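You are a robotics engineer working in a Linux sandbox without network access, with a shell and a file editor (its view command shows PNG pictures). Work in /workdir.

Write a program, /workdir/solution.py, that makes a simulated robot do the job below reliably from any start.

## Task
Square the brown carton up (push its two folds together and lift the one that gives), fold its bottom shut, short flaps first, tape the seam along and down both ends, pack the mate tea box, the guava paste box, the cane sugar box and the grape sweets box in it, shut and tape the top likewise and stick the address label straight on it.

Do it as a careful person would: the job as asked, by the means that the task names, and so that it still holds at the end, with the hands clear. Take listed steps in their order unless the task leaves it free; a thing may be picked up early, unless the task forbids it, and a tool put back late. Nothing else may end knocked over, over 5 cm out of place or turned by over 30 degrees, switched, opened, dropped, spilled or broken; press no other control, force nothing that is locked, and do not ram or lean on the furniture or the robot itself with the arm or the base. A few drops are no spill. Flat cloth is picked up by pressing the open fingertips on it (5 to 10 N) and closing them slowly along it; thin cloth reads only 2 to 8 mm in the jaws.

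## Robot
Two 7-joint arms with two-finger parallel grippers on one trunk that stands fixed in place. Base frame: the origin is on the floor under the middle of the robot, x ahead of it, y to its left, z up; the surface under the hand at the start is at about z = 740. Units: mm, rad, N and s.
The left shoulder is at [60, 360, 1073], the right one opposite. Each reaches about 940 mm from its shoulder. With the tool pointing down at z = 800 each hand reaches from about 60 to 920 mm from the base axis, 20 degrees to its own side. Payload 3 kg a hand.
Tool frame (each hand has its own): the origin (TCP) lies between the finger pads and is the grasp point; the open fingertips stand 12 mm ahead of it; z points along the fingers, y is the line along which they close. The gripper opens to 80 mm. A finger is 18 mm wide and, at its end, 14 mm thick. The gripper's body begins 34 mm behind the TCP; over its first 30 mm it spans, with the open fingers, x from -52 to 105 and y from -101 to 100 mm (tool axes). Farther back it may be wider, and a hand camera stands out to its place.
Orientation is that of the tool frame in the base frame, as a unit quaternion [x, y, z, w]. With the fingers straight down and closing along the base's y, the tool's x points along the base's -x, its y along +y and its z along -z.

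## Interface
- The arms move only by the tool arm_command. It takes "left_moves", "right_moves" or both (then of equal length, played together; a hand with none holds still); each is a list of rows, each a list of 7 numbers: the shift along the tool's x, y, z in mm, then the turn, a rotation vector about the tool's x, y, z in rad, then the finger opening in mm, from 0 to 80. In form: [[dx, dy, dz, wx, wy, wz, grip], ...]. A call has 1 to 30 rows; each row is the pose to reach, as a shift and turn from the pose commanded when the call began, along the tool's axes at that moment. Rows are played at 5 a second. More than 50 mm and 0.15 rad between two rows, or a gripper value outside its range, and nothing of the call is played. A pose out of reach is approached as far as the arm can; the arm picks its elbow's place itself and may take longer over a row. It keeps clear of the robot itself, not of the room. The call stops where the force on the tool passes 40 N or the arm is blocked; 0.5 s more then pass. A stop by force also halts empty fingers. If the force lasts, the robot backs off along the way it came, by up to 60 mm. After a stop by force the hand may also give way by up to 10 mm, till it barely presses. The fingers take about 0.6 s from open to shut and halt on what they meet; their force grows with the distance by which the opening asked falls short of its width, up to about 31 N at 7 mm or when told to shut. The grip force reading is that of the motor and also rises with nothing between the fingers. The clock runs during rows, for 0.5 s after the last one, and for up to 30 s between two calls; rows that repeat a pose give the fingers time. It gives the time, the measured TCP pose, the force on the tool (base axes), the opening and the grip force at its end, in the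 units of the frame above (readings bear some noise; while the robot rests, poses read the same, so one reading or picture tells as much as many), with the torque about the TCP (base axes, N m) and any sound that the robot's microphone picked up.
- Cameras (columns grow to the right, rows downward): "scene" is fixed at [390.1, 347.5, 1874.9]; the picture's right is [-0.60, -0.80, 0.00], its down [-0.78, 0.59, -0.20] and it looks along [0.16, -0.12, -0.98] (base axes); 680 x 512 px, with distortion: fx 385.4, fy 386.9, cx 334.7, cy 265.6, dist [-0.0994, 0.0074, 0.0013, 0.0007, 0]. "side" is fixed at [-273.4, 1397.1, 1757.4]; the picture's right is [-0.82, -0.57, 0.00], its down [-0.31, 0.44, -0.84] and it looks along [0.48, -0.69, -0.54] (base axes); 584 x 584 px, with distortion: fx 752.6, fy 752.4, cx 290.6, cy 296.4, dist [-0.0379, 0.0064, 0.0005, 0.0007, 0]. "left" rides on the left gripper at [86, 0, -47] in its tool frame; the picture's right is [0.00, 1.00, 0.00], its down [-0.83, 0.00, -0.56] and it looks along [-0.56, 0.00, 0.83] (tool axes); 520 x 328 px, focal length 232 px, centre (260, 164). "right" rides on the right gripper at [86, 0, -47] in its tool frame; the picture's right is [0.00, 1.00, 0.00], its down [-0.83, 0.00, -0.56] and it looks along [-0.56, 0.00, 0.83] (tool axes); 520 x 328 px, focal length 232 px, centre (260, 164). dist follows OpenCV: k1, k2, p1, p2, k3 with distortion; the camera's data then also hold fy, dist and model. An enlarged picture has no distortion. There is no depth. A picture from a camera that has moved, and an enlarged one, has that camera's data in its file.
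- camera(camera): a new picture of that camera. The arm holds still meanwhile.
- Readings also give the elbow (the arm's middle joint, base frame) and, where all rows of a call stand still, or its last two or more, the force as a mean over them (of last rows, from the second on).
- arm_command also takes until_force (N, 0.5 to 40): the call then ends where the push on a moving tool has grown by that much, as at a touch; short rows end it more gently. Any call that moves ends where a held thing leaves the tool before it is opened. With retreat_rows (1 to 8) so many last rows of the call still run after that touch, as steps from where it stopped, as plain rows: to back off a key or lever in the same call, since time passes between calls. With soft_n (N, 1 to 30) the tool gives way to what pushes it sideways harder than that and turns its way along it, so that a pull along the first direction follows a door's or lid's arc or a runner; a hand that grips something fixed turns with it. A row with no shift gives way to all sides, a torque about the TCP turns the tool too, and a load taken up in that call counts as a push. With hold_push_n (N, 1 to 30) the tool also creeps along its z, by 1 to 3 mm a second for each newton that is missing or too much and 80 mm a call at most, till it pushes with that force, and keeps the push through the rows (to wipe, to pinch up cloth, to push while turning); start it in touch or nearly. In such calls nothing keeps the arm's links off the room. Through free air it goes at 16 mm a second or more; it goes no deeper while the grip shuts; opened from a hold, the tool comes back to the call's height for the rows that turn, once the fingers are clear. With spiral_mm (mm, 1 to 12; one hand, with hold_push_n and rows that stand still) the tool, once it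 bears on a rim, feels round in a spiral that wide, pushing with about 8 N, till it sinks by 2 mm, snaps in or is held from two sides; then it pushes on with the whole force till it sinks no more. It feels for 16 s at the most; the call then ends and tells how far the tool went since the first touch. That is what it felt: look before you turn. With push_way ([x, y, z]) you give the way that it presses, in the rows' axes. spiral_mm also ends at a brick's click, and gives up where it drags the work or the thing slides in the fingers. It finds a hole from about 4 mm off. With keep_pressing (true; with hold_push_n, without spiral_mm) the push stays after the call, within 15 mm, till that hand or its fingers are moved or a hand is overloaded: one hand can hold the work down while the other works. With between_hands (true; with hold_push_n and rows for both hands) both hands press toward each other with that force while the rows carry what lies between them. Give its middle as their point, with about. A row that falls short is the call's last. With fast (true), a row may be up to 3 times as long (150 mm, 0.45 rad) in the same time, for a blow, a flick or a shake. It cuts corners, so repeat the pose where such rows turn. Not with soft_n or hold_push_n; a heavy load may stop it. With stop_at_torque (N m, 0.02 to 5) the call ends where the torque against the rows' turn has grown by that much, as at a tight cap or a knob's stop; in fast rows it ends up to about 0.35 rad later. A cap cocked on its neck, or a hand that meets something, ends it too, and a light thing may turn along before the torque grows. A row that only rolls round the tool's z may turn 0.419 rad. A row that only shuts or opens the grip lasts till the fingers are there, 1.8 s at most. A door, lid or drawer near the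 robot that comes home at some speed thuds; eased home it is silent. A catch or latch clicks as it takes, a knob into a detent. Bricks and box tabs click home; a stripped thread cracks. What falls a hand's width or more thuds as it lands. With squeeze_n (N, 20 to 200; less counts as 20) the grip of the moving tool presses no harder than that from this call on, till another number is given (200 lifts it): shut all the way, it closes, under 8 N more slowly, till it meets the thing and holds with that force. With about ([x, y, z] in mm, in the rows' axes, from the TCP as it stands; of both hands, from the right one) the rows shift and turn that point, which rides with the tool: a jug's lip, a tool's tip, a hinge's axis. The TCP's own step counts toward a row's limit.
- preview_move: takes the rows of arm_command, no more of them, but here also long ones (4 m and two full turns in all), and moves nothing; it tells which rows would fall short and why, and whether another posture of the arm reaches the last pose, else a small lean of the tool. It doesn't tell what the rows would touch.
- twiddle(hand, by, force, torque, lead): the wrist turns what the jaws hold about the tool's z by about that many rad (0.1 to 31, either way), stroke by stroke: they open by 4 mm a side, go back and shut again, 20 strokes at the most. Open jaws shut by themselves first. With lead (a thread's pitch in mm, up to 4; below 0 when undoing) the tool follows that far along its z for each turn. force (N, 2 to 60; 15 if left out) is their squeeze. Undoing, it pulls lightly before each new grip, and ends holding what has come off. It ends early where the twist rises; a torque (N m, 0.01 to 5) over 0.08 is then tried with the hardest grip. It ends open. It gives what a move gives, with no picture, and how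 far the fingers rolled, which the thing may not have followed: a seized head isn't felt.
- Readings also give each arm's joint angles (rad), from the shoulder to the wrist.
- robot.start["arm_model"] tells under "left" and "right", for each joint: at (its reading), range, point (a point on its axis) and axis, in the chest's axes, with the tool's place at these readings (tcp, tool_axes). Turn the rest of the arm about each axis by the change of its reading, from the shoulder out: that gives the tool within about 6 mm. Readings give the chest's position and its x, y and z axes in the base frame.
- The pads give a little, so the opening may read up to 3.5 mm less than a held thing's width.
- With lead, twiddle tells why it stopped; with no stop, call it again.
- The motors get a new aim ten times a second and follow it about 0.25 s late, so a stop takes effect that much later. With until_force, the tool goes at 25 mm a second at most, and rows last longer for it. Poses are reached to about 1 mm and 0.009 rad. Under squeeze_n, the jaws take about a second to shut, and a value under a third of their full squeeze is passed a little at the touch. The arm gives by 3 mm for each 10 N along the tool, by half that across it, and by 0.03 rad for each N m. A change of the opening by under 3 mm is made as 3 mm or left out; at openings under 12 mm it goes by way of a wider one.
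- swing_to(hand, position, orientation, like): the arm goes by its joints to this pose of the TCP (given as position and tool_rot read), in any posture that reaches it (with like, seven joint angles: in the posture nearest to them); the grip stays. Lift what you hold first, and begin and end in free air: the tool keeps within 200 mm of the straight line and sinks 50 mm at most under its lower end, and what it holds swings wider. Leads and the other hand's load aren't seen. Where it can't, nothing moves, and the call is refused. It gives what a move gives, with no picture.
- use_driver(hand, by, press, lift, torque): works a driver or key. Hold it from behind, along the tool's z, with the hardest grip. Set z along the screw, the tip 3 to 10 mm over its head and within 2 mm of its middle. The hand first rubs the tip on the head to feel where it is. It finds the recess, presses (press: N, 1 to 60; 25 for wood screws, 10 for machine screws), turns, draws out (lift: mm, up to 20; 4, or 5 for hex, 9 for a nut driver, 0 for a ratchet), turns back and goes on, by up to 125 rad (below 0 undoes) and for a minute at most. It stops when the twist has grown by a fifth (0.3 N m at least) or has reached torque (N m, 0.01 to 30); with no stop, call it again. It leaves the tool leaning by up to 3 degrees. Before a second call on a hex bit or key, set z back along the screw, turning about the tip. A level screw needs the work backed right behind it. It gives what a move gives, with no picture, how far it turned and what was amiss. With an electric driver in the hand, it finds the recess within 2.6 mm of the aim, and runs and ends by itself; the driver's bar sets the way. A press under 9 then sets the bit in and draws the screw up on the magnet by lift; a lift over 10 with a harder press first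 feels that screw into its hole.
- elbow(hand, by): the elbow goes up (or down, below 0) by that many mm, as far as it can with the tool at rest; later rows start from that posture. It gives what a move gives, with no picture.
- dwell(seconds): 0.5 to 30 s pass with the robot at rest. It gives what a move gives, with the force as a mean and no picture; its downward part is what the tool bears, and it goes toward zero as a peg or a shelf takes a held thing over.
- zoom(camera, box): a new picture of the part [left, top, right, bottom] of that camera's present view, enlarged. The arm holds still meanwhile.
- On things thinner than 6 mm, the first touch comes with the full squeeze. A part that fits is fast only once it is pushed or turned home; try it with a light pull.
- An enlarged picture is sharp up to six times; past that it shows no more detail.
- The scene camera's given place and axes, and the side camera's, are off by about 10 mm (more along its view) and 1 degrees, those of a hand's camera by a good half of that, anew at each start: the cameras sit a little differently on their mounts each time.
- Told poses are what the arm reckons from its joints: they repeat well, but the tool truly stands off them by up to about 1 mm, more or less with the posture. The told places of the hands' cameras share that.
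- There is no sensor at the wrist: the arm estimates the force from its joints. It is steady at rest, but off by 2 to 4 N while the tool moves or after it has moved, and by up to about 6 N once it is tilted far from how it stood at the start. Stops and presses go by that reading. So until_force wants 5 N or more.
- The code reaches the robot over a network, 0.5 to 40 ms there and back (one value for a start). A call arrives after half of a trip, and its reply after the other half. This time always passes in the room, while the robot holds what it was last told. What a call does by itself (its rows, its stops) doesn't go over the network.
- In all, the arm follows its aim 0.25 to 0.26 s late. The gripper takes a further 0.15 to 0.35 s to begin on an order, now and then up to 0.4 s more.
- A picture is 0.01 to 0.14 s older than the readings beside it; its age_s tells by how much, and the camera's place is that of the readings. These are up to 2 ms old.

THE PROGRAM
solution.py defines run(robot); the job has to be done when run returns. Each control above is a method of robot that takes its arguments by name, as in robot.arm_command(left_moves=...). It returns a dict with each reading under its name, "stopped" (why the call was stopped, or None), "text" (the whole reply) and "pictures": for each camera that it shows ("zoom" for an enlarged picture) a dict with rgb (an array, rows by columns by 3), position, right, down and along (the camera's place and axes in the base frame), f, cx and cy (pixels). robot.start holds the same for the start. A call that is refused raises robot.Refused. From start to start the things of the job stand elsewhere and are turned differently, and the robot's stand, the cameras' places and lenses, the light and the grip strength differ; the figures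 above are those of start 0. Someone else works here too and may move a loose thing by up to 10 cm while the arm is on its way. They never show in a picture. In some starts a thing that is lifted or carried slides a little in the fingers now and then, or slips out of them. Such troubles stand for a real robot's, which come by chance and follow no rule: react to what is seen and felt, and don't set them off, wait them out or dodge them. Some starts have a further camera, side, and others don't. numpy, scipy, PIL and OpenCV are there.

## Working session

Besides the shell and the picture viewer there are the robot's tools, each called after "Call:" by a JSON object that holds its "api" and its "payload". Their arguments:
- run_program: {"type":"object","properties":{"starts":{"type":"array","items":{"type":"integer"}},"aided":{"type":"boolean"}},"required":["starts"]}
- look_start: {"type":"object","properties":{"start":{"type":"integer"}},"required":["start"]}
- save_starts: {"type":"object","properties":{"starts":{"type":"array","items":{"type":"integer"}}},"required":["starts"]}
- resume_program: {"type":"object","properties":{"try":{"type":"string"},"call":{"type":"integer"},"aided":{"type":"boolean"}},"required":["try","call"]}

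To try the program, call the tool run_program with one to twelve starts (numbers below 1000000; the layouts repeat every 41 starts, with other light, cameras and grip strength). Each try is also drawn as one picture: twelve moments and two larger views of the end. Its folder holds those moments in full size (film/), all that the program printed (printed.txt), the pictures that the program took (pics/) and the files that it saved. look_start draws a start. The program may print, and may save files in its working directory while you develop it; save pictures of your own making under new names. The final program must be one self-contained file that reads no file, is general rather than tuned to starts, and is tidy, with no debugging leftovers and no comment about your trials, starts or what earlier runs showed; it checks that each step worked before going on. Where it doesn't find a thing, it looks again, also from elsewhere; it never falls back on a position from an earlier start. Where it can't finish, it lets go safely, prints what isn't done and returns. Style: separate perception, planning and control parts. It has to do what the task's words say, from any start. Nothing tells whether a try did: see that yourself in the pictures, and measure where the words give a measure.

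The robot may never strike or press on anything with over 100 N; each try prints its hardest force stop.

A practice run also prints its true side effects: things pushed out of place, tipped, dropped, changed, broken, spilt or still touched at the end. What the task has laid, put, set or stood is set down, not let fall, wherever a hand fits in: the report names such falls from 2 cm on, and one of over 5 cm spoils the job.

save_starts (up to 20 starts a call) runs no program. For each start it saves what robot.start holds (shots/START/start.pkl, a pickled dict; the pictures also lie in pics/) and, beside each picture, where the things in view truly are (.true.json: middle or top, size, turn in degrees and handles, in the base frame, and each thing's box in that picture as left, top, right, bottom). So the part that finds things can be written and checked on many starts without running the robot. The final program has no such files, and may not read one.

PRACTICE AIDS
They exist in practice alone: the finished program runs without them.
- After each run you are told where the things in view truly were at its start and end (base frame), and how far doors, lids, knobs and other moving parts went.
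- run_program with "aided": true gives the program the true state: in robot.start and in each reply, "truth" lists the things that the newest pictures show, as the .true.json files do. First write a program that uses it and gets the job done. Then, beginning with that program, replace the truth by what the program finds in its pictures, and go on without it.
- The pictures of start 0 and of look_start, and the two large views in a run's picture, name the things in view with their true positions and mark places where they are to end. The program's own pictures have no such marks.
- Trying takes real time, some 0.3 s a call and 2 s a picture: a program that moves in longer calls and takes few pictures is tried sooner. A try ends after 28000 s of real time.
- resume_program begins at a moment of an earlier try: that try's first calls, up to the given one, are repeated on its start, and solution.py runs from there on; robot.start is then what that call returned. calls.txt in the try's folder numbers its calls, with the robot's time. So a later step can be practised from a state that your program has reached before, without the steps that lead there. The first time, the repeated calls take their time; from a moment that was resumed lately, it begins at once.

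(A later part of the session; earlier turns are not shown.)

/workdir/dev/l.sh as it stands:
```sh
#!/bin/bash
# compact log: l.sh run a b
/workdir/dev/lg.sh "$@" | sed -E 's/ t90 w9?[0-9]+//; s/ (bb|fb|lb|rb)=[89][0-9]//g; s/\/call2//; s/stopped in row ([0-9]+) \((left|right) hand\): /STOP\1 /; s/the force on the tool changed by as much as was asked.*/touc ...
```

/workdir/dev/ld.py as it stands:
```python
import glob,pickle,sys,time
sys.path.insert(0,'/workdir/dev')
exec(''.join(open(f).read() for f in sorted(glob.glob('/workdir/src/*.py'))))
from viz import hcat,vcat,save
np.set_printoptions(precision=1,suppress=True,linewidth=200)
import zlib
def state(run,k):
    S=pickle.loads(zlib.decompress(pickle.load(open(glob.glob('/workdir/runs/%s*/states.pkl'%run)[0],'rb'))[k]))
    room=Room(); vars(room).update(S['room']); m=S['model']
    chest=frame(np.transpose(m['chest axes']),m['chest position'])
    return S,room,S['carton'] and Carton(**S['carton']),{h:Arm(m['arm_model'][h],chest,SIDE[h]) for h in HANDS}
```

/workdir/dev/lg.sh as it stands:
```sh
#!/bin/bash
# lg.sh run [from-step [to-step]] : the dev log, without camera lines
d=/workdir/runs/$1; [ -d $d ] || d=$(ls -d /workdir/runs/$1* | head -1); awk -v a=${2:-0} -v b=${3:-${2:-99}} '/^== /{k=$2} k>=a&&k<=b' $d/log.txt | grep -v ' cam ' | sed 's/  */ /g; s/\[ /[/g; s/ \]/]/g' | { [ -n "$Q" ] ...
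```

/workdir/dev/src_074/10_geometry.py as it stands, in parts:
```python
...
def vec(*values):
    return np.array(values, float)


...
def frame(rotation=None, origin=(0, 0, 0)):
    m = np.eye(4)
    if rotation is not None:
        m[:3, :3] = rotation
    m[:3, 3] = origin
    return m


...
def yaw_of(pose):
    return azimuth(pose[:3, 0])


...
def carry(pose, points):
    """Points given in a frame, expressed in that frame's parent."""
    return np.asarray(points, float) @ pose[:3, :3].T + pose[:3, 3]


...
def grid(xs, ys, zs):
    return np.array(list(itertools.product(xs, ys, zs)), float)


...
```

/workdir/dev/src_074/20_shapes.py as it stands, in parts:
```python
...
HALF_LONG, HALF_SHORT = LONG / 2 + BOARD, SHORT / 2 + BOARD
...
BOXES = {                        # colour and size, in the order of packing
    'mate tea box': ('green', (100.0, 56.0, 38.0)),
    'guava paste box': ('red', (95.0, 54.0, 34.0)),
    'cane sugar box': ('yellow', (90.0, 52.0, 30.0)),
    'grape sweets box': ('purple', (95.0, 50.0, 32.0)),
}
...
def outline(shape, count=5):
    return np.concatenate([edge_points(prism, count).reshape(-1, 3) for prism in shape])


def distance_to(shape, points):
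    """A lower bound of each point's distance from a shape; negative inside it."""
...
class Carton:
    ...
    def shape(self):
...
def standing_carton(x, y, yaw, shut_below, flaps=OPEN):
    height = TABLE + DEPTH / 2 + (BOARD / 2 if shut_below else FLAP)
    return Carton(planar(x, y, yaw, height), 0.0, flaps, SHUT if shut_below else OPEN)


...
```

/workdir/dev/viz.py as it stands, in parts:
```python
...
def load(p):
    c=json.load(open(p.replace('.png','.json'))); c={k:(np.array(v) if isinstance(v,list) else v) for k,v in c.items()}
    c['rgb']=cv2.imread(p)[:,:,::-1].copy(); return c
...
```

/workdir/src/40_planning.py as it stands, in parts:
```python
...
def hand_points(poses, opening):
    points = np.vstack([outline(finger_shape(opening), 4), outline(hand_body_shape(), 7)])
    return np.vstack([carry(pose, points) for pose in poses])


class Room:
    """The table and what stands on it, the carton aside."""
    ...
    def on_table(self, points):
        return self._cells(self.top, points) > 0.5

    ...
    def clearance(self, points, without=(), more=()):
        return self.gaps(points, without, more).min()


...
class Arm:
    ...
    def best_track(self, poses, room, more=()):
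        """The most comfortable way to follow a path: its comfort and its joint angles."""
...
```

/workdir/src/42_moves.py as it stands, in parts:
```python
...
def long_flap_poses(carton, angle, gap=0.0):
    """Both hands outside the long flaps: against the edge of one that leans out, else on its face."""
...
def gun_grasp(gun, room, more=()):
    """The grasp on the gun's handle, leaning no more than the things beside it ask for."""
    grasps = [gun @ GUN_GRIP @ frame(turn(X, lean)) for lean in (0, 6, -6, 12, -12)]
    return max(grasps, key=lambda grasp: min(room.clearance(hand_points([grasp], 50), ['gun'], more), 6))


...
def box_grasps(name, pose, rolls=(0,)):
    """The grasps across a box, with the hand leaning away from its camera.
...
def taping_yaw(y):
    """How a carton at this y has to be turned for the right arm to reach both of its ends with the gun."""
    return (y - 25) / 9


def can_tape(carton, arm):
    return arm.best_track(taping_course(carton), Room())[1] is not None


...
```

```bash
cd /workdir; cat > /tmp/a.py <<'E'
exec(open('dev/ld.py').read())
for run in ('079_start26','079_start31','079_start40'):
    S,room,carton,arms=state(run,1)
    print(run, S.keys()) if run.endswith('26') else None
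    print('spot',S.get('spot'))
    # table edge
    for y in (-100,-50,0,50,100,150):
        xs=np.arange(480,640,5.); on=room.on_table(np.c_[xs,np.full(len(xs),y),np.full(len(xs),740)])
        print(y, xs[on][0] if on.any() else None,end='; ')
    print()
    for n,p in room.things.items(): print('  ',n,p[:2,3],round(yaw_of(p)))
    print('  carton',carton.frame[:2,3],yaw_of(carton.frame))
E
python3 /tmp/a.py; cat dev/fake.py | head -80; ls shots/26 shots/26/pics; python3 -c "
import json;d=json.load(open('/workdir/shots/26/pics/000_scene.true.json'));print(d)" | cut -c1-1500
```

```text
079_start26 dict_keys(['own', 'room', 'lenses', 'carton', 'aim', 'opening', 'height', 'index', 'n', 'truth', 'model'])
spot None
-100 550.0; -50 550.0; 0 550.0; 50 550.0; 100 550.0; 150 550.0; 
   gun [ 673.2 -192.9] 4
   label [ 770.1 -413.4] 17
   mate tea box [606.5 358. ] 11
   guava paste box [648.7 453.2] 163
   cane sugar box [757.7 338.8] 174
   grape sweets box [854.3 492.2] 118
  carton [675.6 103.9] 3.41390936104532
spot None
-100 550.0; -50 550.0; 0 550.0; 50 550.0; 100 550.0; 150 550.0; 
   gun [ 732.5 -261.4] 6
   label [ 686.5 -471.5] 12
   mate tea box [603.8 298.5] 126
   guava paste box [647.2 407.6] 10
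   cane sugar box [793.5 307.6] 36
   grape sweets box [875.8 427.1] 136
  carton [679.   35.1] -2.557447400095631
spot None
-100 550.0; -50 550.0; 0 550.0; 50 550.0; 100 550.0; 150 550.0; 
   gun [ 692.7 -243.4] 5
   label [ 644.8 -430.4] -10
   mate tea box [672.  316.4] 41
   guava paste box [686.6 414. ] 1
   cane sugar box [793.7 280.5] 112
   grape sweets box [824.4 440.3] 80
  carton [725.5  28.5] -0.14352380633933673
# kinematic stand-in: checks plans of all layouts without the simulator
exec(open('/workdir/dev/ld.py').read())
import json,viz,traceback
import os
V=os.environ.get('V')
class Fake:
    class Refused(Exception): pass
    def __init__(s,n):
        s.start=pickle.load(open(f'/workdir/shots/{n}/start.pkl','rb')); s.start.pop('pictures'); st=s.start
        ch=frame(np.transpose(st['chest axes']),st['chest position']); s.m={h:Arm(st['arm_model'][h],ch,SIDE[h]) for h in HANDS}
        s.q={h:s.m[h].at.copy() for h in HANDS}; s.P={h:frame(Rotation.from_quat(st[h+'_tool_rot']).as_matrix(),st[h+'_position']) for h in HANDS}; s.w=both(80); s.t=0; s.notes={}; s.tag=''; s.job=None
    def rep(s,text=''):
        r=dict(text=text,stopped=None,clock=s.t)
        for h in HANDS: r.update({h+'_position':s.P[h][:3,3],h+'_tool_rot':Rotation.from_matrix(s.P[h][:3,:3]).as_quat(),h+'_contact_force':[0,0,0],h+'_grip_width':s.w[h],h+'_joint angles':s.q[h]})
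        return r
    def note(s,k,v):
        k=s.tag+':'+k; s.notes[k]=min(s.notes.get(k,1e9),v)
    def mutual(s):
        if np.linalg.norm(s.P['left'][:3,3]-s.P['right'][:3,3])>520: return
        sh={};cap={}
        for h in HANDS:
            own=finger_shape(s.w[h])+hand_body_shape()[:3]
            if h=='right' and s.w[h]==0 and s.tag.startswith('tap'): own=own+placed(inverse(GUN_GRIP),gun_shape())
            sh[h]=placed(s.P[h],own); pt=s.m[h].forward(s.q[h])[2]; fl=carry(s.P[h],(0,0,-125))
            cap[h]=np.vstack([np.linspace(a,b,6) for a,b in ((pt[3],pt[5]),(pt[5],pt[6]),(pt[6],fl))])
        g=np.linalg.norm(cap['left'][:,None]-cap['right'][None],axis=-1).min()-105
        G={'cc':g}
        for a,b in (HANDS,HANDS[::-1]):
            for i,pr in enumerate(sh[a]): G['%s%d-h'%(a[0],i)]=distance_to([pr],outline(sh[b],6)).min(); G['%s%d-c'%(a[0],i)]=distance_to([pr],cap[b]).min()-52
        k=min(G,key=G.get)
        if G[k]<(-8 if k[1:]=='2-h' else 0): s.note('mutual@%s %s'%([f.name for f in traceback.extract_stack() if f.name not in ('go','work','move','call','arm_command','mutual','travel')][-1],k),G[k])
    def arm_command(s,**k):
        P00=dict(s.P)
        for i in range(len(k.get('left_moves') or k['right_moves'])):
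            if i%2: s.mutual()
            for h in HANDS:
                if h+'_moves' not in k: continue
                P0=P00[h]; row=k[h+'_moves'][i]
                P=P0@frame(Rotation.from_rotvec(row[3:6]).as_matrix(),row[:3]); d,a=apart(P,s.P[h]); assert d<=50 and a<=8.59
                q=s.m[h].solve(P,s.q[h])
                if q is None:
                    s.note(h[0]+' UNREACH',0)
                    if V: print('UNREACH',s.tag,[f.name for f in traceback.extract_stack()[-6:-3]],h,P[:3,3],s.q[h])
                else:
                    s.q[h]=q; L=s.m[h].limits; sp=np.minimum(q-L[:,0],L[:,1]-q)
                    if sp.min()<.05: s.note(h[0]+' j%d'%(sp.argmin()+1),sp.min())
                    if q[3]<.6: s.note(h[0]+' stretch',q[3])
                s.P[h]=P; s.w[h]=row[6]
                if P[2,3]<1050 and s.job.room.things:
                    skip=[n for n in s.job.room.things if np.linalg.norm(s.job.room.things[n][:2,3]-P[:2,3])<62]
                    c=s.job.room.clearance(hand_points([P],row[6] or 22),skip)
                    if c<2:
                        s.note(h[0]+' gap',c)
                        if V: print('GAP',s.tag,[f.name for f in traceback.extract_stack()[-6:-3]],h,P[:3,3],P[:3,2],'%.1f'%c,{n:round(distance_to(placed(p,own_shape(n)),hand_points([P],row[6] or 22)).min()) for n,p in s.job.room.things.items()})
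        if V=='2' and s.tag.startswith('tap'): print(s.tag,[f.name for f in traceback.extract_stack()[-6:-3]][-2:],*[(s.P[h][:3,3].round(),s.q[h],s.m[h].forward(s.q[h])[2][3].round()) for h in HANDS if h+'_moves' in k])
        s.t+=len(k.get('left_moves') or k['right_moves'])/5+.5; return s.rep()
    def swing_to(s,hand,position,orientation,like):
        for q in np.linspace(s.q[hand],like,12):
            s.q[hand]=q; s.P[hand]=s.m[hand].forward(q)[0]; s.mutual()
        s.P[hand]=frame(Rotation.from_quat(orientation).as_matrix(),position); s.q[hand]=np.array(like); s.t+=4; s.sw=getattr(s,'sw',0)+1; [s.note('swing with load',0) for _ in [0] if s.w[hand]==0 and s.tag[:3] in('tap','pac','sti','put')]; return s.rep()
    def elbow(s,**k): return s.rep()
    def preview_move(s,**k):
        (h,rows),=[(h,k[h+'_moves']) for h in HANDS if h+'_moves' in k]
        t=s.m[h].follow([s.P[h]]+[s.P[h]@frame(Rotation.from_rotvec(r[3:6]).as_matrix(),r[:3]) for r in rows],s.q[h])
        return dict(text='' if t is not None else 'fall short')
    def dwell(s,seconds): s.t+=seconds; return s.rep()
def truth_of(n):
    t={}
    for f in glob.glob(f'/workdir/shots/{n}/pics/*.true.json'):
        for o in json.load(open(f))['things']: t[o['name']]=o
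    return t
def expect(c,m): pass
Arms.holds=lambda s,h,w: s.opening[h]<w and (w!=22 or h=='right' and J.gun_home is not None)
Lookout.look=lambda s,*h: [FV() for _ in h]
Lookout.still_there=lambda s,*a: False
Lookout.confirm_carton=Lookout.confirm_thing=lambda s,*h,**k: None
Lookout.finder=lambda s,n: (lambda v: J.room.things[n])
def find_gun_seat(*a): return np.eye(4)
_pbd=plan_box_push
def plan_box_push(name,room,*a):
shots/26:
pics
start.pkl

shots/26/pics:
000_left.json
000_left.png
000_left.true.json
000_right.json
000_right.png
000_right.true.json
000_scene.json
000_scene.png
000_scene.true.json
000_side.json
000_side.png
000_side.true.json
{'time_s': 0.0, 'things': [{'name': 'brown carton', 'centre': [672.0, 179.0, 742.0], 'size': [220.0, 121.0, 4.0], 'yaw': -87.0, 'tilt': 0, 'foot_top_z': [740.0, 743.0]}, {'name': 'mate tea box', 'centre': [607.0, 358.0, 759.0], 'size': [100.0, 56.0, 38.0], 'yaw': -169.0, 'tilt': 0, 'foot_top_z': [740.0, 778.0], 'box': [260, 156, 301, 191]}, {'name': 'brown carton inside', 'top': [617.0, 176.0, 818.0], 'size': [208.0, 138.0], 'yaw': -87.0}, {'name': 'guava paste box', 'centre': [649.0, 453.0, 757.0], 'size': [95.0, 54.0, 34.0], 'yaw': 163.0, 'tilt': 0, 'foot_top_z': [740.0, 774.0], 'box': [269, 131, 304, 154]}, {'name': 'cane sugar box', 'centre': [758.0, 339.0, 755.0], 'size': [90.0, 52.0, 30.0], 'yaw': -6.0, 'tilt': 0, 'foot_top_z': [740.0, 770.0], 'box': [316, 155, 351, 179]}, {'name': 'grape sweets box', 'centre': [854.0, 493.0, 756.0], 'size': [95.0, 50.0, 32.0], 'yaw': -62.0, 'tilt': 0, 'foot_top_z': [740.0, 772.0], 'box': [334, 98, 367, 134]}, {'name': 'address label', 'centre': [770.0, -413.0, 815.0], 'size': [76.0, 114.0, 0.0], 'yaw': -73.0, 'tilt': 0, 'foot_top_z': [814.0, 816.0], 'box': [395, 407, 453, 463]}, {'name':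 'brown carton left bottom flap', 'centre': [575.0, 208.0, 748.0], 'handles': [[547.0, 183.0, 749.0]], 'moves': 'turns', 'axis': [0.06, -1.0, 0.03], 'pivot': [613.0, 211.0, 748.0], 'now': 0.0, 'shut_open': [90.0, 0.0], 'box': [262, 198, 303, 251]}, {'name': 'brown carton right bottom flap', 'centre': [588.0, -11.0, 744.0], 'handles': [[557.0, 11.0, 744.
```

```bash
cd /workdir; cat > /tmp/a.py <<'E'
exec(open('dev/ld.py').read())
S,room,carton,arms=state('079_start26',1)
print(HALF_SHORT,HALF_LONG,S['own'].get('spot'))
# reach map: for each x,y the range of yaw for which can_tape
for y in (-45,-15,15,30,45,60):
    out=[]
    for x in (605,620,635,650,665):
        ok=[d for d in (-8,-6,-4,-2,0,2,4) if can_tape(standing_carton(x,y,taping_yaw(y)+d,False),arms['right'])]
        out.append('%d:%s'%(x,(min(ok),max(ok)) if ok else None))
    print(y,out,flush=True)
E
time python3 /tmp/a.py; for r in 26 31 40; do grep -m2 -n "spot" runs/079_start$r/log.txt; done
```

```text
78.6 113.6 [650.   60.    3.9]
-45 ['605:(-8, 2)', '620:(-8, 2)', '635:(-8, 2)', '650:(-6, 2)', '665:(-4, 2)']
-15 ['605:(-8, 2)', '620:(-8, 2)', '635:(-6, 2)', '650:(-4, 0)', '665:(-4, 0)']
15 ['605:(-8, 2)', '620:(-6, 0)', '635:(-4, 0)', '650:(-4, 0)', '665:(-2, 0)']
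30 ['605:(-8, 0)', '620:(-6, 0)', '635:(-4, 0)', '650:(-2, 0)', '665:(0, 0)']
45 ['605:(-6, 0)', '620:(-4, 0)', '635:(-2, 0)', '650:(-2, 0)', '665:(0, 0)']
60 ['605:(-6, 0)', '620:(-4, 0)', '635:(-2, 0)', '650:(0, 0)', '665:None']
real	0m19.279s
user	0m18.975s
sys	0m0.068s
```

```bash
cd /workdir; cat > /tmp/b.py <<'E'
exec(open('dev/ld.py').read())
import json
for n in range(41):
    f='/workdir/shots/%d/pics/000_scene.true.json'%n
    d=json.load(open(f))
    print(n,[ (o['name'],o.get('centre'),o.get('size')) for o in d['things'] if 'table' in o['name']], end=' ')
    if n==0: print(d.keys(),[o['name'] for o in d['things']])
E
python3 /tmp/b.py | cut -c1-900; grep -n "def map_table" -A32 src/32_finders.py
```

```text
0 [('table football ball', [557.0, 554.0, 763.0], [33.0, 33.0, 34.0])] dict_keys(['time_s', 'things']) ['brown carton', 'mate tea box', 'brown carton inside', 'guava paste box', 'cane sugar box', 'grape sweets box', 'address label', 'brown carton back top flap', 'brown carton back wall', 'red tape gun', 'brown carton back bottom flap', 'brown carton front top flap', 'brown carton left top flap', 'brown carton left bottom flap', 'table football ball', 'brown carton left wall']
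1 [('table football ball', [657.0, 554.0, 763.0], [33.0, 33.0, 34.0])] 2 [('table football ball', [609.0, 420.0, 763.0], [33.0, 33.0, 34.0])] 3 [('table football ball', [618.0, 560.0, 763.0], [33.0, 33.0, 34.0])] 4 [('table football ball', [592.0, 541.0, 763.0], [33.0, 33.0, 34.0])] 5 [('table football ball', [657.0, 454.0, 763.0], [33.0, 33.0, 34.0])] 6 [('table football ball', [631.0, 518.0, 763.0], [33.0, 33.0, 34.0])] 7 [('table football ball', [507.0, 415.0, 763.0], [33.0, 33.0, 34.0])] 8 [('table football ball', [688.0, 374.0, 763.0], [33.0, 33.0, 34.0])] 9 [('table football ball', [557.0, 504.0, 763.0], [33.0, 33.0, 34.0])] 10 [('table football ball', [562.0, 406.0, 763.0], [33.0, 33.0, 34.0])] 11 [('table football ball', [611.0, 579.0, 763.0], [33.0, 33.0, 34.0])] 12 [('table football ball', [479.0, 519.0, 763.0], [33.0, 33.0, 34.0])] 13 [('table football ball', [491.0, 480.0, 76
169:def map_table(views, known, cell):
170-    """The table's top as a mask, and the height of whatever stands on it besides the known shapes.
171-
172-    An unknown thing is taken to rise away from the robot, up to a height in keeping with its width.
173-    """
174-    def mask_of(shape, margin):
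175-        mask = np.zeros(blue.shape, np.uint8)
176-        for prism in shape:
177-            spots = np.round((prism[..., 1::-1].reshape(-1, 2) - AREA[::-1, 0]) / cell).astype(np.int32)
178-            cv2.fillConvexPoly(mask, cv2.convexHull(spots), 1)
179-        return cv2.dilate(mask, np.ones((2 * margin + 1,) * 2, np.uint8))
180-
181-    match, seen = overhead(views, 'table', TABLE, cell)
182-    blue = cv2.morphologyEx((match > np.maximum(0.7, 0.2 * seen)).astype(np.uint8), cv2.MORPH_OPEN, np.ones((3, 3)))
183-    blue = cv2.morphologyEx(blue, cv2.MORPH_CLOSE, np.ones((3, 3)))
184-    _, parts, stats, _ = cv2.connectedComponentsWithStats(blue)
185-    large = (stats[parts, cv2.CC_STAT_AREA] > 300) & (blue > 0)
186-    top = cv2.fillConvexPoly(np.zeros_like(blue), cv2.convexHull(cv2.findNonZero(large.astype(np.uint8))), 1)
187-    unknown = cv2.morphologyEx(top & (1 - blue) & (1 - mask_of(known, 2)), cv2.MORPH_OPEN, np.ones((5, 5)))
188-    _, parts, stats, _ = cv2.connectedComponentsWithStats(unknown)
189-    depth = np.zeros(blue.shape)
190-    for row in range(1, len(depth)):
191-        depth[row] = (depth[row - 1] + cell) * unknown[row]
192-    return top, np.minimum(1.45 * depth + 10, np.minimum(0.7 * cell * stats[parts, cv2.CC_STAT_WIDTH], 275)) * unknown
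193-
194-
```

```bash
cd /workdir; cat > /tmp/a.py <<'E'
exec(open('dev/ld.py').read())
for run in ('079_start26','079_start31','079_start40'):
    S,room,carton,arms=state(run,1)
    picks = [[hand_points([grasp], 80) for grasp in box_grasps(name, room.things[name])] for name in BOXES]
    picks.append([hand_points([gun_grasp(room.things['gun'], room)], 50)])
    print(run)
    for x in (605,620,635,650):
      for y in (-15,0,15,30,45,60):
        spot=vec(x,y,taping_yaw(y))
        carton = standing_carton(*spot, True, (-55, -55, 0, 0))
        bulk = carton.bulk()
        feet = carry(carton.ground, grid((-HALF_SHORT - 8, HALF_SHORT), (-HALF_LONG, HALF_LONG), (0,)))
        gaps = [room.clearance(outline(carton.shape(), 12)), room.clearance(hand_points([long_flap_poses(carton, -60, 8)['left']], 80))]
        gaps += [max(distance_to(bulk, points).min() for points in options) for options in picks]
        m=(np.minimum(gaps, 25).sum() + 3 * np.minimum(gaps, 8).sum() - abs(spot[0] - 575) / 4 - abs(spot[1] - 15) / 8)
        if x in(620,635,650): print(x,y,np.array(gaps).round(),np.sum(~room.on_table(feet)),round(m))
E
time python3 /tmp/a.py
```

```text
079_start26
620 -15 [ 47.  91. 157. 254. 148. 331. -43.] 2 105
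620 0 [ 62.  91. 142. 240. 129. 310. -28.] 2 169
620 15 [ 67. 100. 128. 225. 110. 288. -12.] 2 237
620 30 [ 71. 115. 113. 210.  92. 265.   6.] 2 304
620 45 [ 78. 131.  98. 194.  72. 242.  23.] 2 326
620 60 [ 84. 135.  82. 178.  56. 219.  40.] 2 326
635 -15 [ 45.  91. 155. 253. 146. 330. -45.] 1 95
635 0 [ 49.  91. 141. 239. 128. 309. -29.] 1 162
635 15 [ 54. 100. 127. 224. 110. 287. -11.] 1 234
635 30 [ 61. 116. 113. 210.  92. 265.   5.] 1 297
635 45 [ 72. 131.  98. 195.  73. 243.  22.] 1 321
635 60 [ 79. 135.  83. 179.  54. 220.  39.] 1 322
650 -15 [ 30.  91. 154. 252. 145. 329. -46.] 0 89
650 0 [ 36.  91. 141. 238. 128. 308. -29.] 0 158
650 15 [ 41. 101. 127. 224. 110. 287. -12.] 0 228
650 30 [ 51. 117. 113. 210.  92. 265.   4.] 0 289
650 45 [ 63. 132.  99. 195.  74. 244.  21.] 0 316
650 60 [ 75. 135.  84. 180.  55. 221.  38.] 0 319
079_start31
620 -15 [ 99. 130. 124. 209. 138. 263.  18.] 2 321
620 0 [ 91. 135. 109. 193. 120. 243.  35.] 2 330
620 15 [ 84. 127.  94. 178.  99. 223.  53.] 2 332
620 30 [ 72. 115.  78. 162.  86. 202.  73.] 2 330
620 45 [ 63. 115.  62. 145.  83. 181.  90.] 2 328
620 60 [ 52. 115.  47. 129.  64. 160. 109.] 2 326
635 -15 [ 94. 125. 123. 208. 136. 262.  17.] 1 316
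635 0 [ 90. 135. 108. 193. 119. 242.  33.] 1 326
635 15 [ 83. 132.  93. 177.  98. 222.  53.] 1 328
635 30 [ 72. 118.  78. 162.  77. 202.  71.] 1 326
635 45 [ 62. 115.  63. 146.  76. 182.  89.] 1 324
635 60 [ 54. 115.  48. 130.  64. 161. 108.] 1 322
650 -15 [ 87. 121. 122. 207. 135. 260.  16.] 0 311
650 0 [ 91. 135. 108. 192. 115. 241.  34.] 0 322
650 15 [ 81. 135.  93. 177.  98. 222.  53.] 0 324
650 30 [ 73. 127.  78. 162.  77. 202.  69.] 0 322
650 45 [ 61. 115.  64. 147.  61. 182.  88.] 0 320
650 60 [ 55. 115.  49. 131.  65. 162. 107.] 0 319
079_start40
620 -15 [ 82. 108. 143. 217. 113. 272.   1.] 2 281
620 0 [ 84. 123. 125. 201.  96. 252.  18.] 2 323
620 15 [ 91. 115. 107. 184.  76. 231.  37.] 2 332
620 30 [ 87. 115.  89. 168.  56. 210.  54.] 2 330
620 45 [ 76. 115.  70. 150.  49. 189.  72.] 2 328
620 60 [ 62. 115.  52. 133.  48. 168.  90.] 2 326
635 -15 [ 75. 105. 141. 216. 112. 271.  -0.] 1 273
635 0 [ 79. 120. 124. 200.  92. 251.  18.] 1 320
635 15 [ 87. 116. 106. 184.  76. 231.  36.] 1 328
635 30 [ 87. 115.  89. 168.  56. 211.  52.] 1 326
635 45 [ 77. 115.  71. 151.  38. 190.  71.] 1 324
635 60 [ 63. 115.  53. 134.  37. 169.  89.] 1 322
650 -15 [ 70. 105. 140. 215. 111. 270.   1.] 0 274
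650 0 [ 75. 121. 123. 199.  91. 251.  19.] 0 317
650 15 [ 81. 121. 106. 184.  75. 231.  35.] 0 324
650 30 [ 85. 115.  89. 168.  56. 211.  52.] 0 322
650 45 [ 78. 115.  71. 151.  36. 190.  70.] 0 320
650 60 [ 65. 115.  54. 135.  26. 170.  88.] 0 319
real	0m1.296s
user	0m1.390s
sys	0m0.028s
```

```bash
cd /workdir; cat > /tmp/a.py <<'E'
exec(open('dev/ld.py').read())
S,room,carton,arms=state('079_start26',1)
for y in (-45,-30,-15,0,15,30,45,60):
    out=[]
    for x in (595,605,615,625,635,645,655):
        spread = standing_carton(x,y,taping_yaw(y), True, (-60, -60, 0, 0))
        c,t=arms['left'].best_track([long_flap_poses(spread, -60, 25)['left']], Room())
        c2,t2=arms['left'].best_track([long_flap_poses(spread, -55, 10)['left']], Room())
        out.append('%d:%s/%s'%(x,'%.2f'%t[0,3] if t is not None else '-','%.2f'%t2[0,3] if t2 is not None else '-'))
    print(y,out,flush=True)
for r in (26,31,40,28,29):
    print(r,state('079_start%d'%r,1)[0]['own'].get('spot'))
E
time python3 /tmp/a.py; ls runs/079_start26 | head -30; dev/l.sh 079_start26 0 60 | head -70
```

```text
-45 ['595:-/0.77', '605:-/0.48', '615:-/-', '625:-/-', '635:-/-', '645:-/-', '655:-/-']
-30 ['595:0.57/0.92', '605:-/0.79', '615:-/0.53', '625:-/-', '635:-/-', '645:-/-', '655:-/-']
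-15 ['595:0.81/1.02', '605:0.60/0.92', '615:-/0.80', '625:-/0.56', '635:-/-', '645:-/-', '655:-/-']
0 ['595:0.94/1.11', '605:0.82/1.03', '615:0.61/0.93', '625:-/0.80', '635:-/0.55', '645:-/-', '655:-/-']
15 ['595:1.04/1.19', '605:0.94/1.11', '615:0.81/1.03', '625:0.60/0.92', '635:-/0.79', '645:-/0.52', '655:-/-']
30 ['595:1.12/1.26', '605:1.04/1.19', '615:0.93/1.11', '625:0.80/1.02', '635:0.56/0.91', '645:-/0.78', '655:-/0.48']
45 ['595:1.19/1.32', '605:1.11/1.25', '615:1.03/1.18', '625:0.92/1.10', '635:0.78/1.01', '645:0.49/0.90', '655:-/0.75']
60 ['595:1.26/1.37', '605:1.18/1.31', '615:1.10/1.24', '625:1.01/1.17', '635:0.90/1.08', '645:0.76/0.99', '655:-/0.88']
26 [650.   60.    3.9]
31 [650.   60.    3.9]
40 [650.   60.    3.9]
28 [575.  -45.   -7.8]
29 [575.   15.   -1.1]
calls.txt
film
film.png
fits.pkl
log.txt
pics
printed.txt
solution.py
states.pkl
v016_carton.jpg
v021_carton.jpg
v027_carton.jpg
v052_carton.jpg
v059_carton.jpg
v071_carton.jpg
v077_carton.jpg
v087_carton.jpg
v093_carton.jpg
v102_carton.jpg
v108_carton.jpg
v119_carton.jpg
v127_carton.jpg
v130_red.jpg
v134_red.jpg
v144_seat.jpg
v156_carton.jpg
v162_carton.jpg
v173_carton.jpg
v181_carton.jpg
v184_red.jpg
== 0 finding the things (after call 0)
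#1 2s survey/rise L[533 414 1130] F[-1. 1. -0.6] w80 R[480 -68 1130] F[0.1 0.5 0.1] w80 | C[672 179 742] y-87 t0 w2 
#2 4s survey/survey L[540 340 1130] F[-0.2 0.7 -1.4] w80 R[540 -340 1130] F[1.4 1.4 1.1] w80 | C[672 179 742] y-87 t0 w2 
#5 7s survey/survey L[600 400 1130] F[-0.5 -0.2 -0.9] w80 R[600 -400 1130] F[1.5 0.5 0.6] w80 | C[672 179 742] y-87 t0 w2 
#8 9s survey/survey L[640 300 1130] F[-1.3 0.9 -0.8] w80 R[640 -299 1130] F[-0.4 -0.6 -0.3] w80 | C[672 179 742] y-87 t0 w2 
#11 12s survey/survey L[600 320 1130] F[-1.1 -0.5 0.6] w80 R[600 -320 1130] F[3.6 1.5 -2.1] w80 | C[672 179 742] y-87 t0 w2 
#14 14s survey/survey L[580 201 1130] F[-0.8 1.2 -0.7] w80 R[580 -200 1130] F[0.3 0.3 -0.2] w80 | C[672 179 742] y-87 t0 w2 
 carton [610.1 10.6 4.1] skew -88.0 [0 0 0 0] sup 0.02/88 moved [10.1 10.6 4.1] err[-67.2 -93.6 -0.2] 1.1 | C[672 179 742] y-87 t0 w2 
 carton [675.6 103.9 3.4] skew -88.0 [0 0 0 0] sup 0.86/5216 moved [-0.4 -0.1 -0.6] err[-0.8 -0.3 -0.2] 0.4 | C[672 179 742] y-87 t0 w2 
 carton [675.6 103.9 3.4] skew -88.0 [0 0 0 0] sup 0.87/5273 moved [-0. 0. 0.] err[-0.9 -0.3 -0.2] 0.4 | C[672 179 742] y-87 t0 w2 
 locate red [673.2 -192.9 3.7] score 0.69 sup 0.92/969 red tape gun err[0.2 -0.9] -0.3
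 locate white [770.1 -413.4 17.2] score 0.88 sup 0.98/1702 address label err[0.1 -0.4] 0.2
 locate other [606.5 358. 11.3] score 0.59 sup 0.77/595 mate tea box err[-0.5 0.] 0.3
 locate other [607.2 350.5 11.2] score 0.56 sup 0.37/273 mate tea box err[0.2 -7.5] 0.2
 locate other [598.9 351.5 105.] score 0.36 sup 0.18/114 mate tea box err[-8.1 -6.5] 4.0
 find_box -> (array([606.5, 358. , 759.]), array([0., 0., 1.]))
 locate other [648.7 453.2 162.6] score 0.66 sup 0.92/644 guava paste box err[-0.3 0.2] -0.4
 locate other [645.6 444.6 162.3] score 0.53 sup 0.44/308 guava paste box err[-3.4 -8.4] -0.7
 locate other [637.9 446.7 70.6] score 0.36 sup 0.30/170 guava paste box err[-11.1 -6.3] -2.4
 find_box -> (array([648.7, 453.2, 757.]), array([0., 0., 1.]))
 locate other [757.7 338.8 173.7] score 0.77 sup 0.91/720 cane sugar box err[-0.3 -0.2] -0.3
 locate other [758.4 347.3 -5.9] score 0.59 sup 0.41/258 cane sugar box err[0.4 8.3] 0.1
 locate other [737.6 338.9 62.] score 0.48 sup 0.22/129 cane sugar box err[-20.4 -0.1] -22.0
 find_box -> (array([757.7, 338.8, 755.]), array([0., 0., 1.]))
 locate other [854.3 492.2 117.7] score 0.45 sup 0.80/408 grape sweets box err[0.3 -0.8] -0.3
 locate other [851.2 490.4 117.5] score 0.50 sup 0.65/316 grape sweets box err[-2.8 -2.6] -0.5
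 locate other [808.2 498.5 128.4] score 0.40 sup 0.17/96 grape sweets box err[-45.8 5.5] 10.4
 find_box -> (array([854.3, 492.2, 756.]), array([0., 0., 1.]))
== 1 squaring the carton (after call 16)
#19 27s look_from/travel L[655 294 1130] F[-1.6 0.4 1.] w80 R[655 -86 1131] F[0.3 -0.2 0.1] w80 | C[672 179 742] y-87 t0 w2 
 carton [676.3 104.1 3.6] skew -88.0 [0 0 0 0] sup 0.93/1384 moved [0.7 0.3 0.2] err[-0.5 -0. -0.2] 0.6 | C[672 179 742] y-87 t0 w2 
#24 29s square/travel L[628 302 1130] F[0. 0.7 -0.6] w30 R[654 -97 1130] F[0. -0.2 -0.8] w30 | C[672 179 742] y-87 t0 w2 
#25 31s square/travel L[628 302 812] F[0.3 0.9 -0.9] w30 R[654 -98 814] F[0.1 0.8 0.] w30 | C[672 179 742] y-87 t0 w2 
 carton [675.5 104.1 3.8] skew -88.0 [0 0 0 0] sup 0.81/857 moved [-0.8 -0. 0.1] err[-1.5 -0.1 -0.2] 0.8 | C[672 179 742] y-87 t0 w2 
#28 33s square/push_folds L[628 302 756] F[-1.1 -0.2 -0.4] w30 R[654 -98 758] F[0.5 -0.2 1.] w30 | C[672 179 742] y-87 t0 w2 
#29 34s square/push_folds L[628 302 753] F[-1.8 0.4 1.7] w30 R[654 -97 754] F[1. -0.3 1.3] w30 | C[672 179 742] y-87 t0 w2 
#30 37s square/push_folds L[629 296 753] F[-2.1 11.2 2.3] w30 R[654 -91 753] F[-0.7 -10.6 1.7] w30 | C[672 179 742] y-86 t0 w2 
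#31 38s square/push_folds L[629 295 753] F[-4.2 21.8 2.7] w30 R[655 -91 753] F[-2.2 -21.5 4.] w30 | C[672 179 742] y-86 t0 w2 
#32 40s square/push_folds L[630 295 753] F[-4.5 31.6 2.8] w30 R[655 -91 753] F[-4. -30.2 7.5] w30 | C[672 179 742] y-86 t0 w2 
#33 41s square/push_folds L[630 295 753] F[-3.5 30.9 1.4] w30 R[656 -91 761] F[1.7 -29.7 1.1] w30 | C[673 179 742] y-86 t0 w5 
#34 42s square/push_folds L[630 295 753] F[-4. 30.5 1.2] w30 R[656 -89 778] F[2.8 -27.9 3.3] w30 | C[673 179 742] y-86 t0 w11 
#35 43s square/push_folds L[629 296 755] F[-2.6 24.8 -1.5] w30 R[656 -85 792] F[0.9 -23.8 4.3] w30 | C[672 179 743] y-86 t1 w18 
#36 44s square/push_folds L[629 295 770] F[-2.1 19.9 -0.6] w30 R[655 -80 806] F[1.8 -20.1 4.5] w30 | C[672 179 751] y-86 t5 w27 
#37 46s square/push_folds L[630 290 800] F[-1.1 14.6 -0.1] w30 R[654 -72 824] F[2.7 -13.5 3.7] w30 | C[672 176 766] y-86 t13 w44 
#38 47s square/push_folds L[631 282 830] F[-1.7 13.8 3.6] w30 R[653 -61 839] F[-0.6 -12.1 6.2] w30 | C[673 171 781] y-86 t21 w60 
#39 48s square/push_folds L[631 272 851] F[-2.5 13.8 3.1] w31 R[652 -44 858] F[-0.8 -12.3 9.1] w30 | C[673 165 792] y-86 t27 w77 
#40 50s square/push_folds L[631 257 868] F[-0.2 7.3 1.2] w30 R[650 -23 870] F[0.6 -5. -0.4] w30 | C[673 155 801] y-86 t33 w94 
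#41 51s square/push_folds L[632 244 882] F[0.2 2.4 -0.9] w30 R[648 0 880] F[-1.7 -3.1 -0.4] w30 | C[673 146 808] y-86 t37 w111 
#42 53s square/push_folds L[632 236 890] F[-0.4 1.7 -1.5] w30 R[647 18 886] F[-0.8 -2.1 -0.4] w30 | C[673 141 813] y-87 t40 w121 
#43 54s square/push_folds L[633 231 894] F[-0.6 2.2 -0.8] w30 R[645 38 891] F[0. -2.6 -0.5] w30 | C[674 138 816] y-87 t42 w132 
#44 55s square/push_folds L[635 232 900] F[-1.4 12.5 0.] w30 R[646 48 892] F[0.3 -12.6 0.2] w30 | C[676 142 819] y-86 t45 w135 
#45 61s push_folds/wait dwell L[635 232 900] F[-1.6 12.6 0.] w30 R[646 48 892] F[0. -12.5 0.] w30 | C[676 142 819] y-86 t45 w135 
#46 67s square/push_folds L[627 314 808] F[0.1 0.4 -0.7] w30 R[649 -11 888] F[0.4 0.4 -0.6] w30 | C[672 155 742] y-86 t0 w87 
#47 69s travel/rise L[627 314 1130] F[-0.1 -0.7 0.9] w30 R[649 -11 1130] F[-0.2 1.4 -0.4] w30 | C[672 155 742] y-86 t0 w87 
#50 71s look_from/travel L[618 354 1130] F[-0.1 0. -0.3] w80 R[618 -26 1130] F[1.2 1.5 0.4] w80 | C[672 155 742] y-86 t0 w87 
 carton [671.8 150.2 4.1] skew -3.2 [2.1 -8.5 0.2 0.6] sup 0.90/1171 moved [34.3 -13.6 0.5] err[-0.5 -0.7 -0.2] 0.1 | C[672 155 742] y-86 t0 w87 
== 2 standing the carton on its top (after call 52)
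#54 75s park/travel R[439 -570 1130] F[-1.8 -1.3 0.4] w80 | C[672 155 742] y-86 t0 w87 
#55 78s swing/swing swing_to L[503 134 1190] F[-0.7 -1.3 -0.7] w80 | C[672 155 742] y-86 t0 w87 
#56 80s stand_up/travel L[503 134 1190] F[-0.5 -1.2 -0.7] w50 | C[672 155 742] y-86 t0 w87 
#57 82s stand_up/travel L[503 134 895] F[-0.8 -2.5 0.4] w50 | C[672 155 742] y-86 t0 w87 
 carton [672.6 143.5 5.2] skew -8.4 [-0.1 -4.1 0.9 3.1] sup 0.78/855 moved [0.8 -6.6 1.] err[-0.4 -0.5 -0.2] 1.2 | C[672 155 742] y-86 t0 w87 
#60 84s _run_module_as_main/stand_up L[558 138 895] F[-1.1 -2.5 0.8] w50 | C[672 155 742] y-86 t0 w87 
#61 86s stand_up/grip L[558 138 895] F[-1. -2.7 1.1] w3 | C[672 155 742] y-86 t0 w87 
#62 93s _run_module_as_main/stand_up L[727 61 1020] F[-1. -0.9 -1.6] w3 | C[577 60 898] y-86 t87 w87 
#63 95s _run_module_as_main/stand_up L[727 61 992] F[-1.8 0.4 0.8] w3 | C[573 60 877] y-86 
#64 96s let_go/grip L[727 61 992] F[-1.6 0.6 0.5] w30 | C[574 60 876] y-86 
#65 98s stand_up/let_go L[727 61 1041] F[0.2 0.7 -1.4] w30 | C[574 60 876] y-86 
#66 99s travel/rise L[699 73 1178] F[-1.4 -1. -0.2] w30 R[440 -569 1178] F[-0.1 0.7 1.1] w80 | C[574 60 876] y-86 
#69 102s look_from/travel L[630 250 1178] F[-0.7 0.2 0.3] w80 R[630 -130 1178] F[-0.5 0.8 0.1] w80 | C[574 60 876] y-86 
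real	0m9.150s
user	0m9.006s
sys	0m0.066s
```

```bash
cd /workdir; awk '/== 4/,0' runs/079_start26/log.txt | grep -E "SETBACK|^ carton|carry_between" | cut -c1-200 | head -50
```

```text
#105 156s carry_between_hands/travel L[ 647  240 1152] F[-0.2 -0.2 -0.8] w36 q[-1.2  0.4  1.5  1.9  0.2  1.1 -1.4] R[ 658 -118 1153] F[-1.6 -1.1  0. ] w36 q[ 0.4  0.2 -0.1  1.7  0.6  1.2 -1.6] | C[576
#106 158s carry_between_hands/travel L[647 239 917] F[-1.   0.8 -1.4] w36 q[-0.9  0.7  1.1  2.1 -0.   0.6 -1.5] R[ 658 -118  917] F[-1.7  0.5 -0.6] w36 q[ 0.4  0.5 -0.1  1.9  0.8  0.8 -1.9] | C[576  6
#109 160s straighten/carry_between_hands L[648 194 918] F[-1.1  0.3  0.1] w36 R[657 -74 917] F[-2.9 -0.8 -0.5] w36 | C[576  60 876] y-88 t90 w89 bb=48 fb=46 lb=91 rb=92 
#110 161s straighten/carry_between_hands L[649 188 918] F[-0.7  9.5  0.5] w36 R[658 -67 918] F[-2.  -9.2  0.9] w36 | C[576  58 876] y-87 t90 w89 bb=48 fb=46 lb=91 rb=92 
#111 162s straighten/carry_between_hands L[649 188 918] F[-0.6  9.6  0.5] w36 R[658 -67 918] F[-2.  -9.1  1. ] w36 | C[576  58 876] y-87 t90 w89 bb=48 fb=46 lb=91 rb=92 
#112 163s straighten/carry_between_hands L[643 187 918] F[-1.3  8.4  0.1] w36 R[660 -67 917] F[-1.9 -8.2  2.3] w36 | C[577  55 876] y-84 t90 w87 bb=48 fb=46 lb=91 rb=92 
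#113 165s straighten/carry_between_hands L[638 228 918] F[ 1.   0.1 -0.8] w36 R[ 662 -108  918] F[-0.3  0.8  1.7] w36 | C[577  55 876] y-84 t90 w87 bb=48 fb=46 lb=91 rb=92 
   SETBACK the work is out of the right arm's reach
#159 232s carry_between_hands/travel L[ 634  237 1155] F[-0.7  0.2 -0.6] w36 q[ 0.   0.   0.   1.9  0.6  1.2 -1.6] R[ 674 -117 1156] F[-2.9 -0.7 -0.2] w36 q[ 0.2  0.3  0.   1.6  0.6  1.3 -1.6] | C[577
#160 234s carry_between_hands/travel L[633 237 917] F[-0.3  1.8 -0.6] w36 q[ 0.   0.3  0.1  2.1  0.8  0.8 -2. ] R[ 675 -117  918] F[-2.   1.1  1.1] w36 q[ 0.2  0.5  0.   1.8  0.7  0.9 -1.9] | C[577  5
#163 236s straighten/carry_between_hands L[639 194 917] F[ 0.1  1.4 -0.1] w36 R[670 -72 918] F[-2.2  0.3 -1.4] w36 | C[577  55 876] y-84 t90 w87 bb=53 fb=53 lb=91 rb=92 
#164 237s straighten/carry_between_hands L[640 187 918] F[-1.6 11.   0.1] w36 R[670 -66 918] F[  0.5 -10.6  -0.9] w36 | C[579  52 876] y-81 t90 w87 bb=53 fb=53 lb=91 rb=92 
#165 238s straighten/carry_between_hands L[640 187 918] F[-1.4 11.1  0.2] w36 R[670 -66 918] F[  0.5 -10.5  -0.7] w36 | C[579  52 876] y-81 t90 w87 bb=53 fb=53 lb=91 rb=92 
#166 239s straighten/carry_between_hands L[642 187 917] F[-0.8  9.9 -1.5] w36 R[660 -66 918] F[-1.8 -9.4 -0.6] w36 | C[578  56 876] y-84 t90 w87 bb=53 fb=53 lb=91 rb=92 
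#167 241s straighten/carry_between_hands L[638 228 918] F[-1.1  0.3 -0.5] w36 R[ 662 -107  918] F[-1.8  1.5  0.3] w36 | C[578  56 876] y-84 t90 w87 bb=53 fb=53 lb=91 rb=92 
   SETBACK the work is out of the right arm's reach
#216 314s carry_between_hands/travel L[ 634  239 1130] F[0.1 0.8 0.8] w37 q[-0.   0.   0.1  2.   0.6  1.1 -1.7] R[ 675 -116 1130] F[-2.2  1.   1.3] w36 q[-0.3  0.3  0.6  1.6  0.4  1.2 -1.5] | C[578  5
#217 316s carry_between_hands/travel L[634 239 917] F[-1.   1.1  2. ] w37 q[-0.   0.3  0.1  2.1  0.8  0.7 -2. ] R[ 675 -116  917] F[-1.6  0.8  0.6] w36 q[-0.2  0.6  0.6  1.8  0.4  0.8 -1.7] | C[578  5
#220 318s straighten/carry_between_hands L[639 195 917] F[-0.8  1.  -0.5] w37 R[670 -72 917] F[-2.2 -0.8  1.9] w36 | C[578  56 876] y-84 t90 w87 bb=53 fb=53 lb=91 rb=92 
#221 320s straighten/carry_between_hands L[641 187 918] F[-3.1  9.8 -1. ] w37 R[670 -65 918] F[-1.5 -7.6  2. ] w36 | C[579  52 876] y-81 t90 w87 bb=53 fb=53 lb=91 rb=92 
#222 320s straighten/carry_between_hands L[641 187 918] F[-3.1  9.7 -1. ] w37 R[670 -65 918] F[-1.6 -7.7  2.1] w36 | C[579  52 876] y-81 t90 w87 bb=53 fb=53 lb=91 rb=92 
#223 322s straighten/carry_between_hands L[643 187 918] F[-2.8 10.   0.1] w37 R[660 -67 918] F[-1.1 -8.7  1.6] w36 | C[580  55 876] y-83 t90 w87 bb=53 fb=53 lb=91 rb=92 
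#224 323s straighten/carry_between_hands L[638 228 918] F[-1.2 -0.3 -0.7] w37 R[ 662 -108  918] F[-1.1  1.6  0.5] w36 | C[579  55 876] y-83 t90 w87 bb=53 fb=53 lb=91 rb=92 
   SETBACK the work is out of the right arm's reach
#271 391s carry_between_hands/travel L[ 633  238 1146] F[-0.4  1.1 -0.9] w36 q[-0.1  0.   0.1  1.9  0.6  1.2 -1.6] R[ 679 -116 1147] F[-2.3  0.6 -0.7] w36 q[-0.2  0.3  0.5  1.6  0.4  1.2 -1.6] | C[579
#272 392s carry_between_hands/travel L[633 238 917] F[-0.2  1.9  0.3] w36 q[-0.1  0.3  0.2  2.1  0.8  0.7 -1.9] R[ 678 -115  918] F[-0.1  0.  -0.5] w36 q[-0.2  0.6  0.5  1.8  0.4  0.8 -1.8] | C[579  5
#275 394s straighten/carry_between_hands L[638 195 918] F[-0.8  0.8 -0.5] w36 R[673 -70 919] F[-1.5  0.5  0.6] w36 | C[579  55 876] y-83 t90 w87 bb=53 fb=53 lb=91 rb=92 
#276 396s straighten/carry_between_hands L[641 188 918] F[-1.  11.2  0.8] w36 R[673 -64 919] F[ -1.2 -10.8   0.7] w36 | C[578  52 876] y-80 t90 w87 bb=53 fb=53 lb=91 rb=92 
#277 396s straighten/carry_between_hands L[641 188 918] F[-0.9 11.2  0.9] w36 R[673 -64 919] F[ -1.3 -10.8   0.9] w36 | C[578  52 876] y-80 t90 w87 bb=53 fb=53 lb=91 rb=92 
#278 398s straighten/carry_between_hands L[642 187 917] F[-1.9  9.7  0.6] w36 R[661 -66 919] F[-0.1 -8.4  1.3] w36 | C[577  56 876] y-83 t90 w87 bb=53 fb=53 lb=91 rb=92 
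#279 400s straighten/carry_between_hands L[638 228 918] F[-0.2  0.4  0. ] w36 R[ 662 -107  919] F[-0.2  1.7  0.7] w36 | C[577  56 876] y-83 t90 w87 bb=53 fb=53 lb=91 rb=92 
   SETBACK the work is out of the right arm's reach
#328 469s carry_between_hands/travel L[ 633  239 1145] F[ 0.8  1.8 -0.2] w36 q[-0.2  0.   0.2  1.9  0.6  1.2 -1.6] R[ 675 -116 1145] F[-1.7 -0.6 -0.3] w36 q[-0.3  0.3  0.6  1.6  0.4  1.2 -1.5] | C[578
#329 471s carry_between_hands/travel L[633 239 917] F[-0.9  0.9 -0.6] w36 q[-0.1  0.3  0.2  2.1  0.7  0.7 -1.9] R[ 675 -117  917] F[-1.4  1.2  0.7] w36 q[-0.2  0.6  0.6  1.8  0.4  0.8 -1.7] | C[578  5
#332 473s straighten/carry_between_hands L[638 195 917] F[-1.7  1.8  0.5] w36 R[670 -73 917] F[-1.6 -0.4  1.1] w36 | C[578  56 876] y-83 t90 w87 bb=53 fb=53 lb=91 rb=92 
#333 474s straighten/carry_between_hands L[641 187 918] F[-1.2 10.2  0. ] w36 R[671 -65 918] F[-1.1 -8.6 -0.4] w36 | C[576  52 876] y-81 t90 w87 bb=53 fb=53 lb=90 rb=92 
#334 475s straighten/carry_between_hands L[641 187 918] F[-1.1 10.1  0. ] w36 R[671 -65 918] F[-1.  -8.8 -0.1] w36 | C[576  52 876] y-81 t90 w87 bb=53 fb=53 lb=90 rb=92 
#335 476s straighten/carry_between_hands L[642 187 918] F[-0.5  9.1 -0.8] w36 R[659 -67 918] F[-0.6 -7.7  0.7] w36 | C[577  55 876] y-83 t90 w87 bb=53 fb=53 lb=90 rb=92 
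#336 478s straighten/carry_between_hands L[638 228 918] F[-0.4  0.6 -0.9] w36 R[ 661 -108  917] F[-1.8  2.3  0.3] w36 | C[577  55 876] y-83 t90 w87 bb=53 fb=53 lb=90 rb=92 
   SETBACK the work is out of the right arm's reach
#383 544s carry_between_hands/travel L[ 632  239 1146] F[ 0.   0.2 -0.2] w36 q[-0.2  0.   0.3  1.9  0.6  1.2 -1.6] R[ 673 -116 1145] F[-2.9  1.6 -0.7] w36 q[-0.2  0.3  0.5  1.6  0.5  1.2 -1.6] | C[576
#384 546s carry_between_hands/travel L[632 239 917] F[-1.4  0.8 -0.3] w36 q[-0.2  0.3  0.4  2.1  0.7  0.7 -1.9] R[ 673 -116  918] F[-2.2 -1.8  0.1] w36 q[-0.2  0.6  0.5  1.9  0.4  0.8 -1.7] | C[576  5
#387 548s straighten/carry_between_hands L[637 194 918] F[-0.4  0.8  0. ] w36 R[668 -72 918] F[-3.9 -0.8  0.9] w36 | C[576  55 876] y-84 t90 w87 bb=53 fb=53 lb=90 rb=92 
#388 549s straighten/carry_between_hands L[639 188 918] F[-1.7  9.4 -0.4] w36 R[668 -65 918] F[-1.2 -9.8  1.1] w36 | C[576  53 876] y-81 t90 w87 bb=53 fb=53 lb=90 rb=92 
#389 550s straighten/carry_between_hands L[639 188 918] F[-1.7  9.4 -0.4] w36 R[668 -65 918] F[ -1.3 -10.    0.9] w36 | C[576  53 876] y-81 t90 w87 bb=53 fb=53 lb=90 rb=92 
#390 551s straighten/carry_between_hands L[642 187 918] F[-1.7 10.5  1.1] w36 R[661 -66 918] F[ 0.2 -9.3  0.7] w36 | C[577  55 876] y-83 t90 w87 bb=53 fb=53 lb=90 rb=92 
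#391 553s straighten/carry_between_hands L[639 229 918] F[-0.2  0.6  0. ] w36 R[ 663 -107  918] F[-1.9  1.3  0.8] w36 | C[577  56 876] y-83 t90 w87 bb=53 fb=53 lb=90 rb=92 
   SETBACK the work is out of the right arm's reach
```

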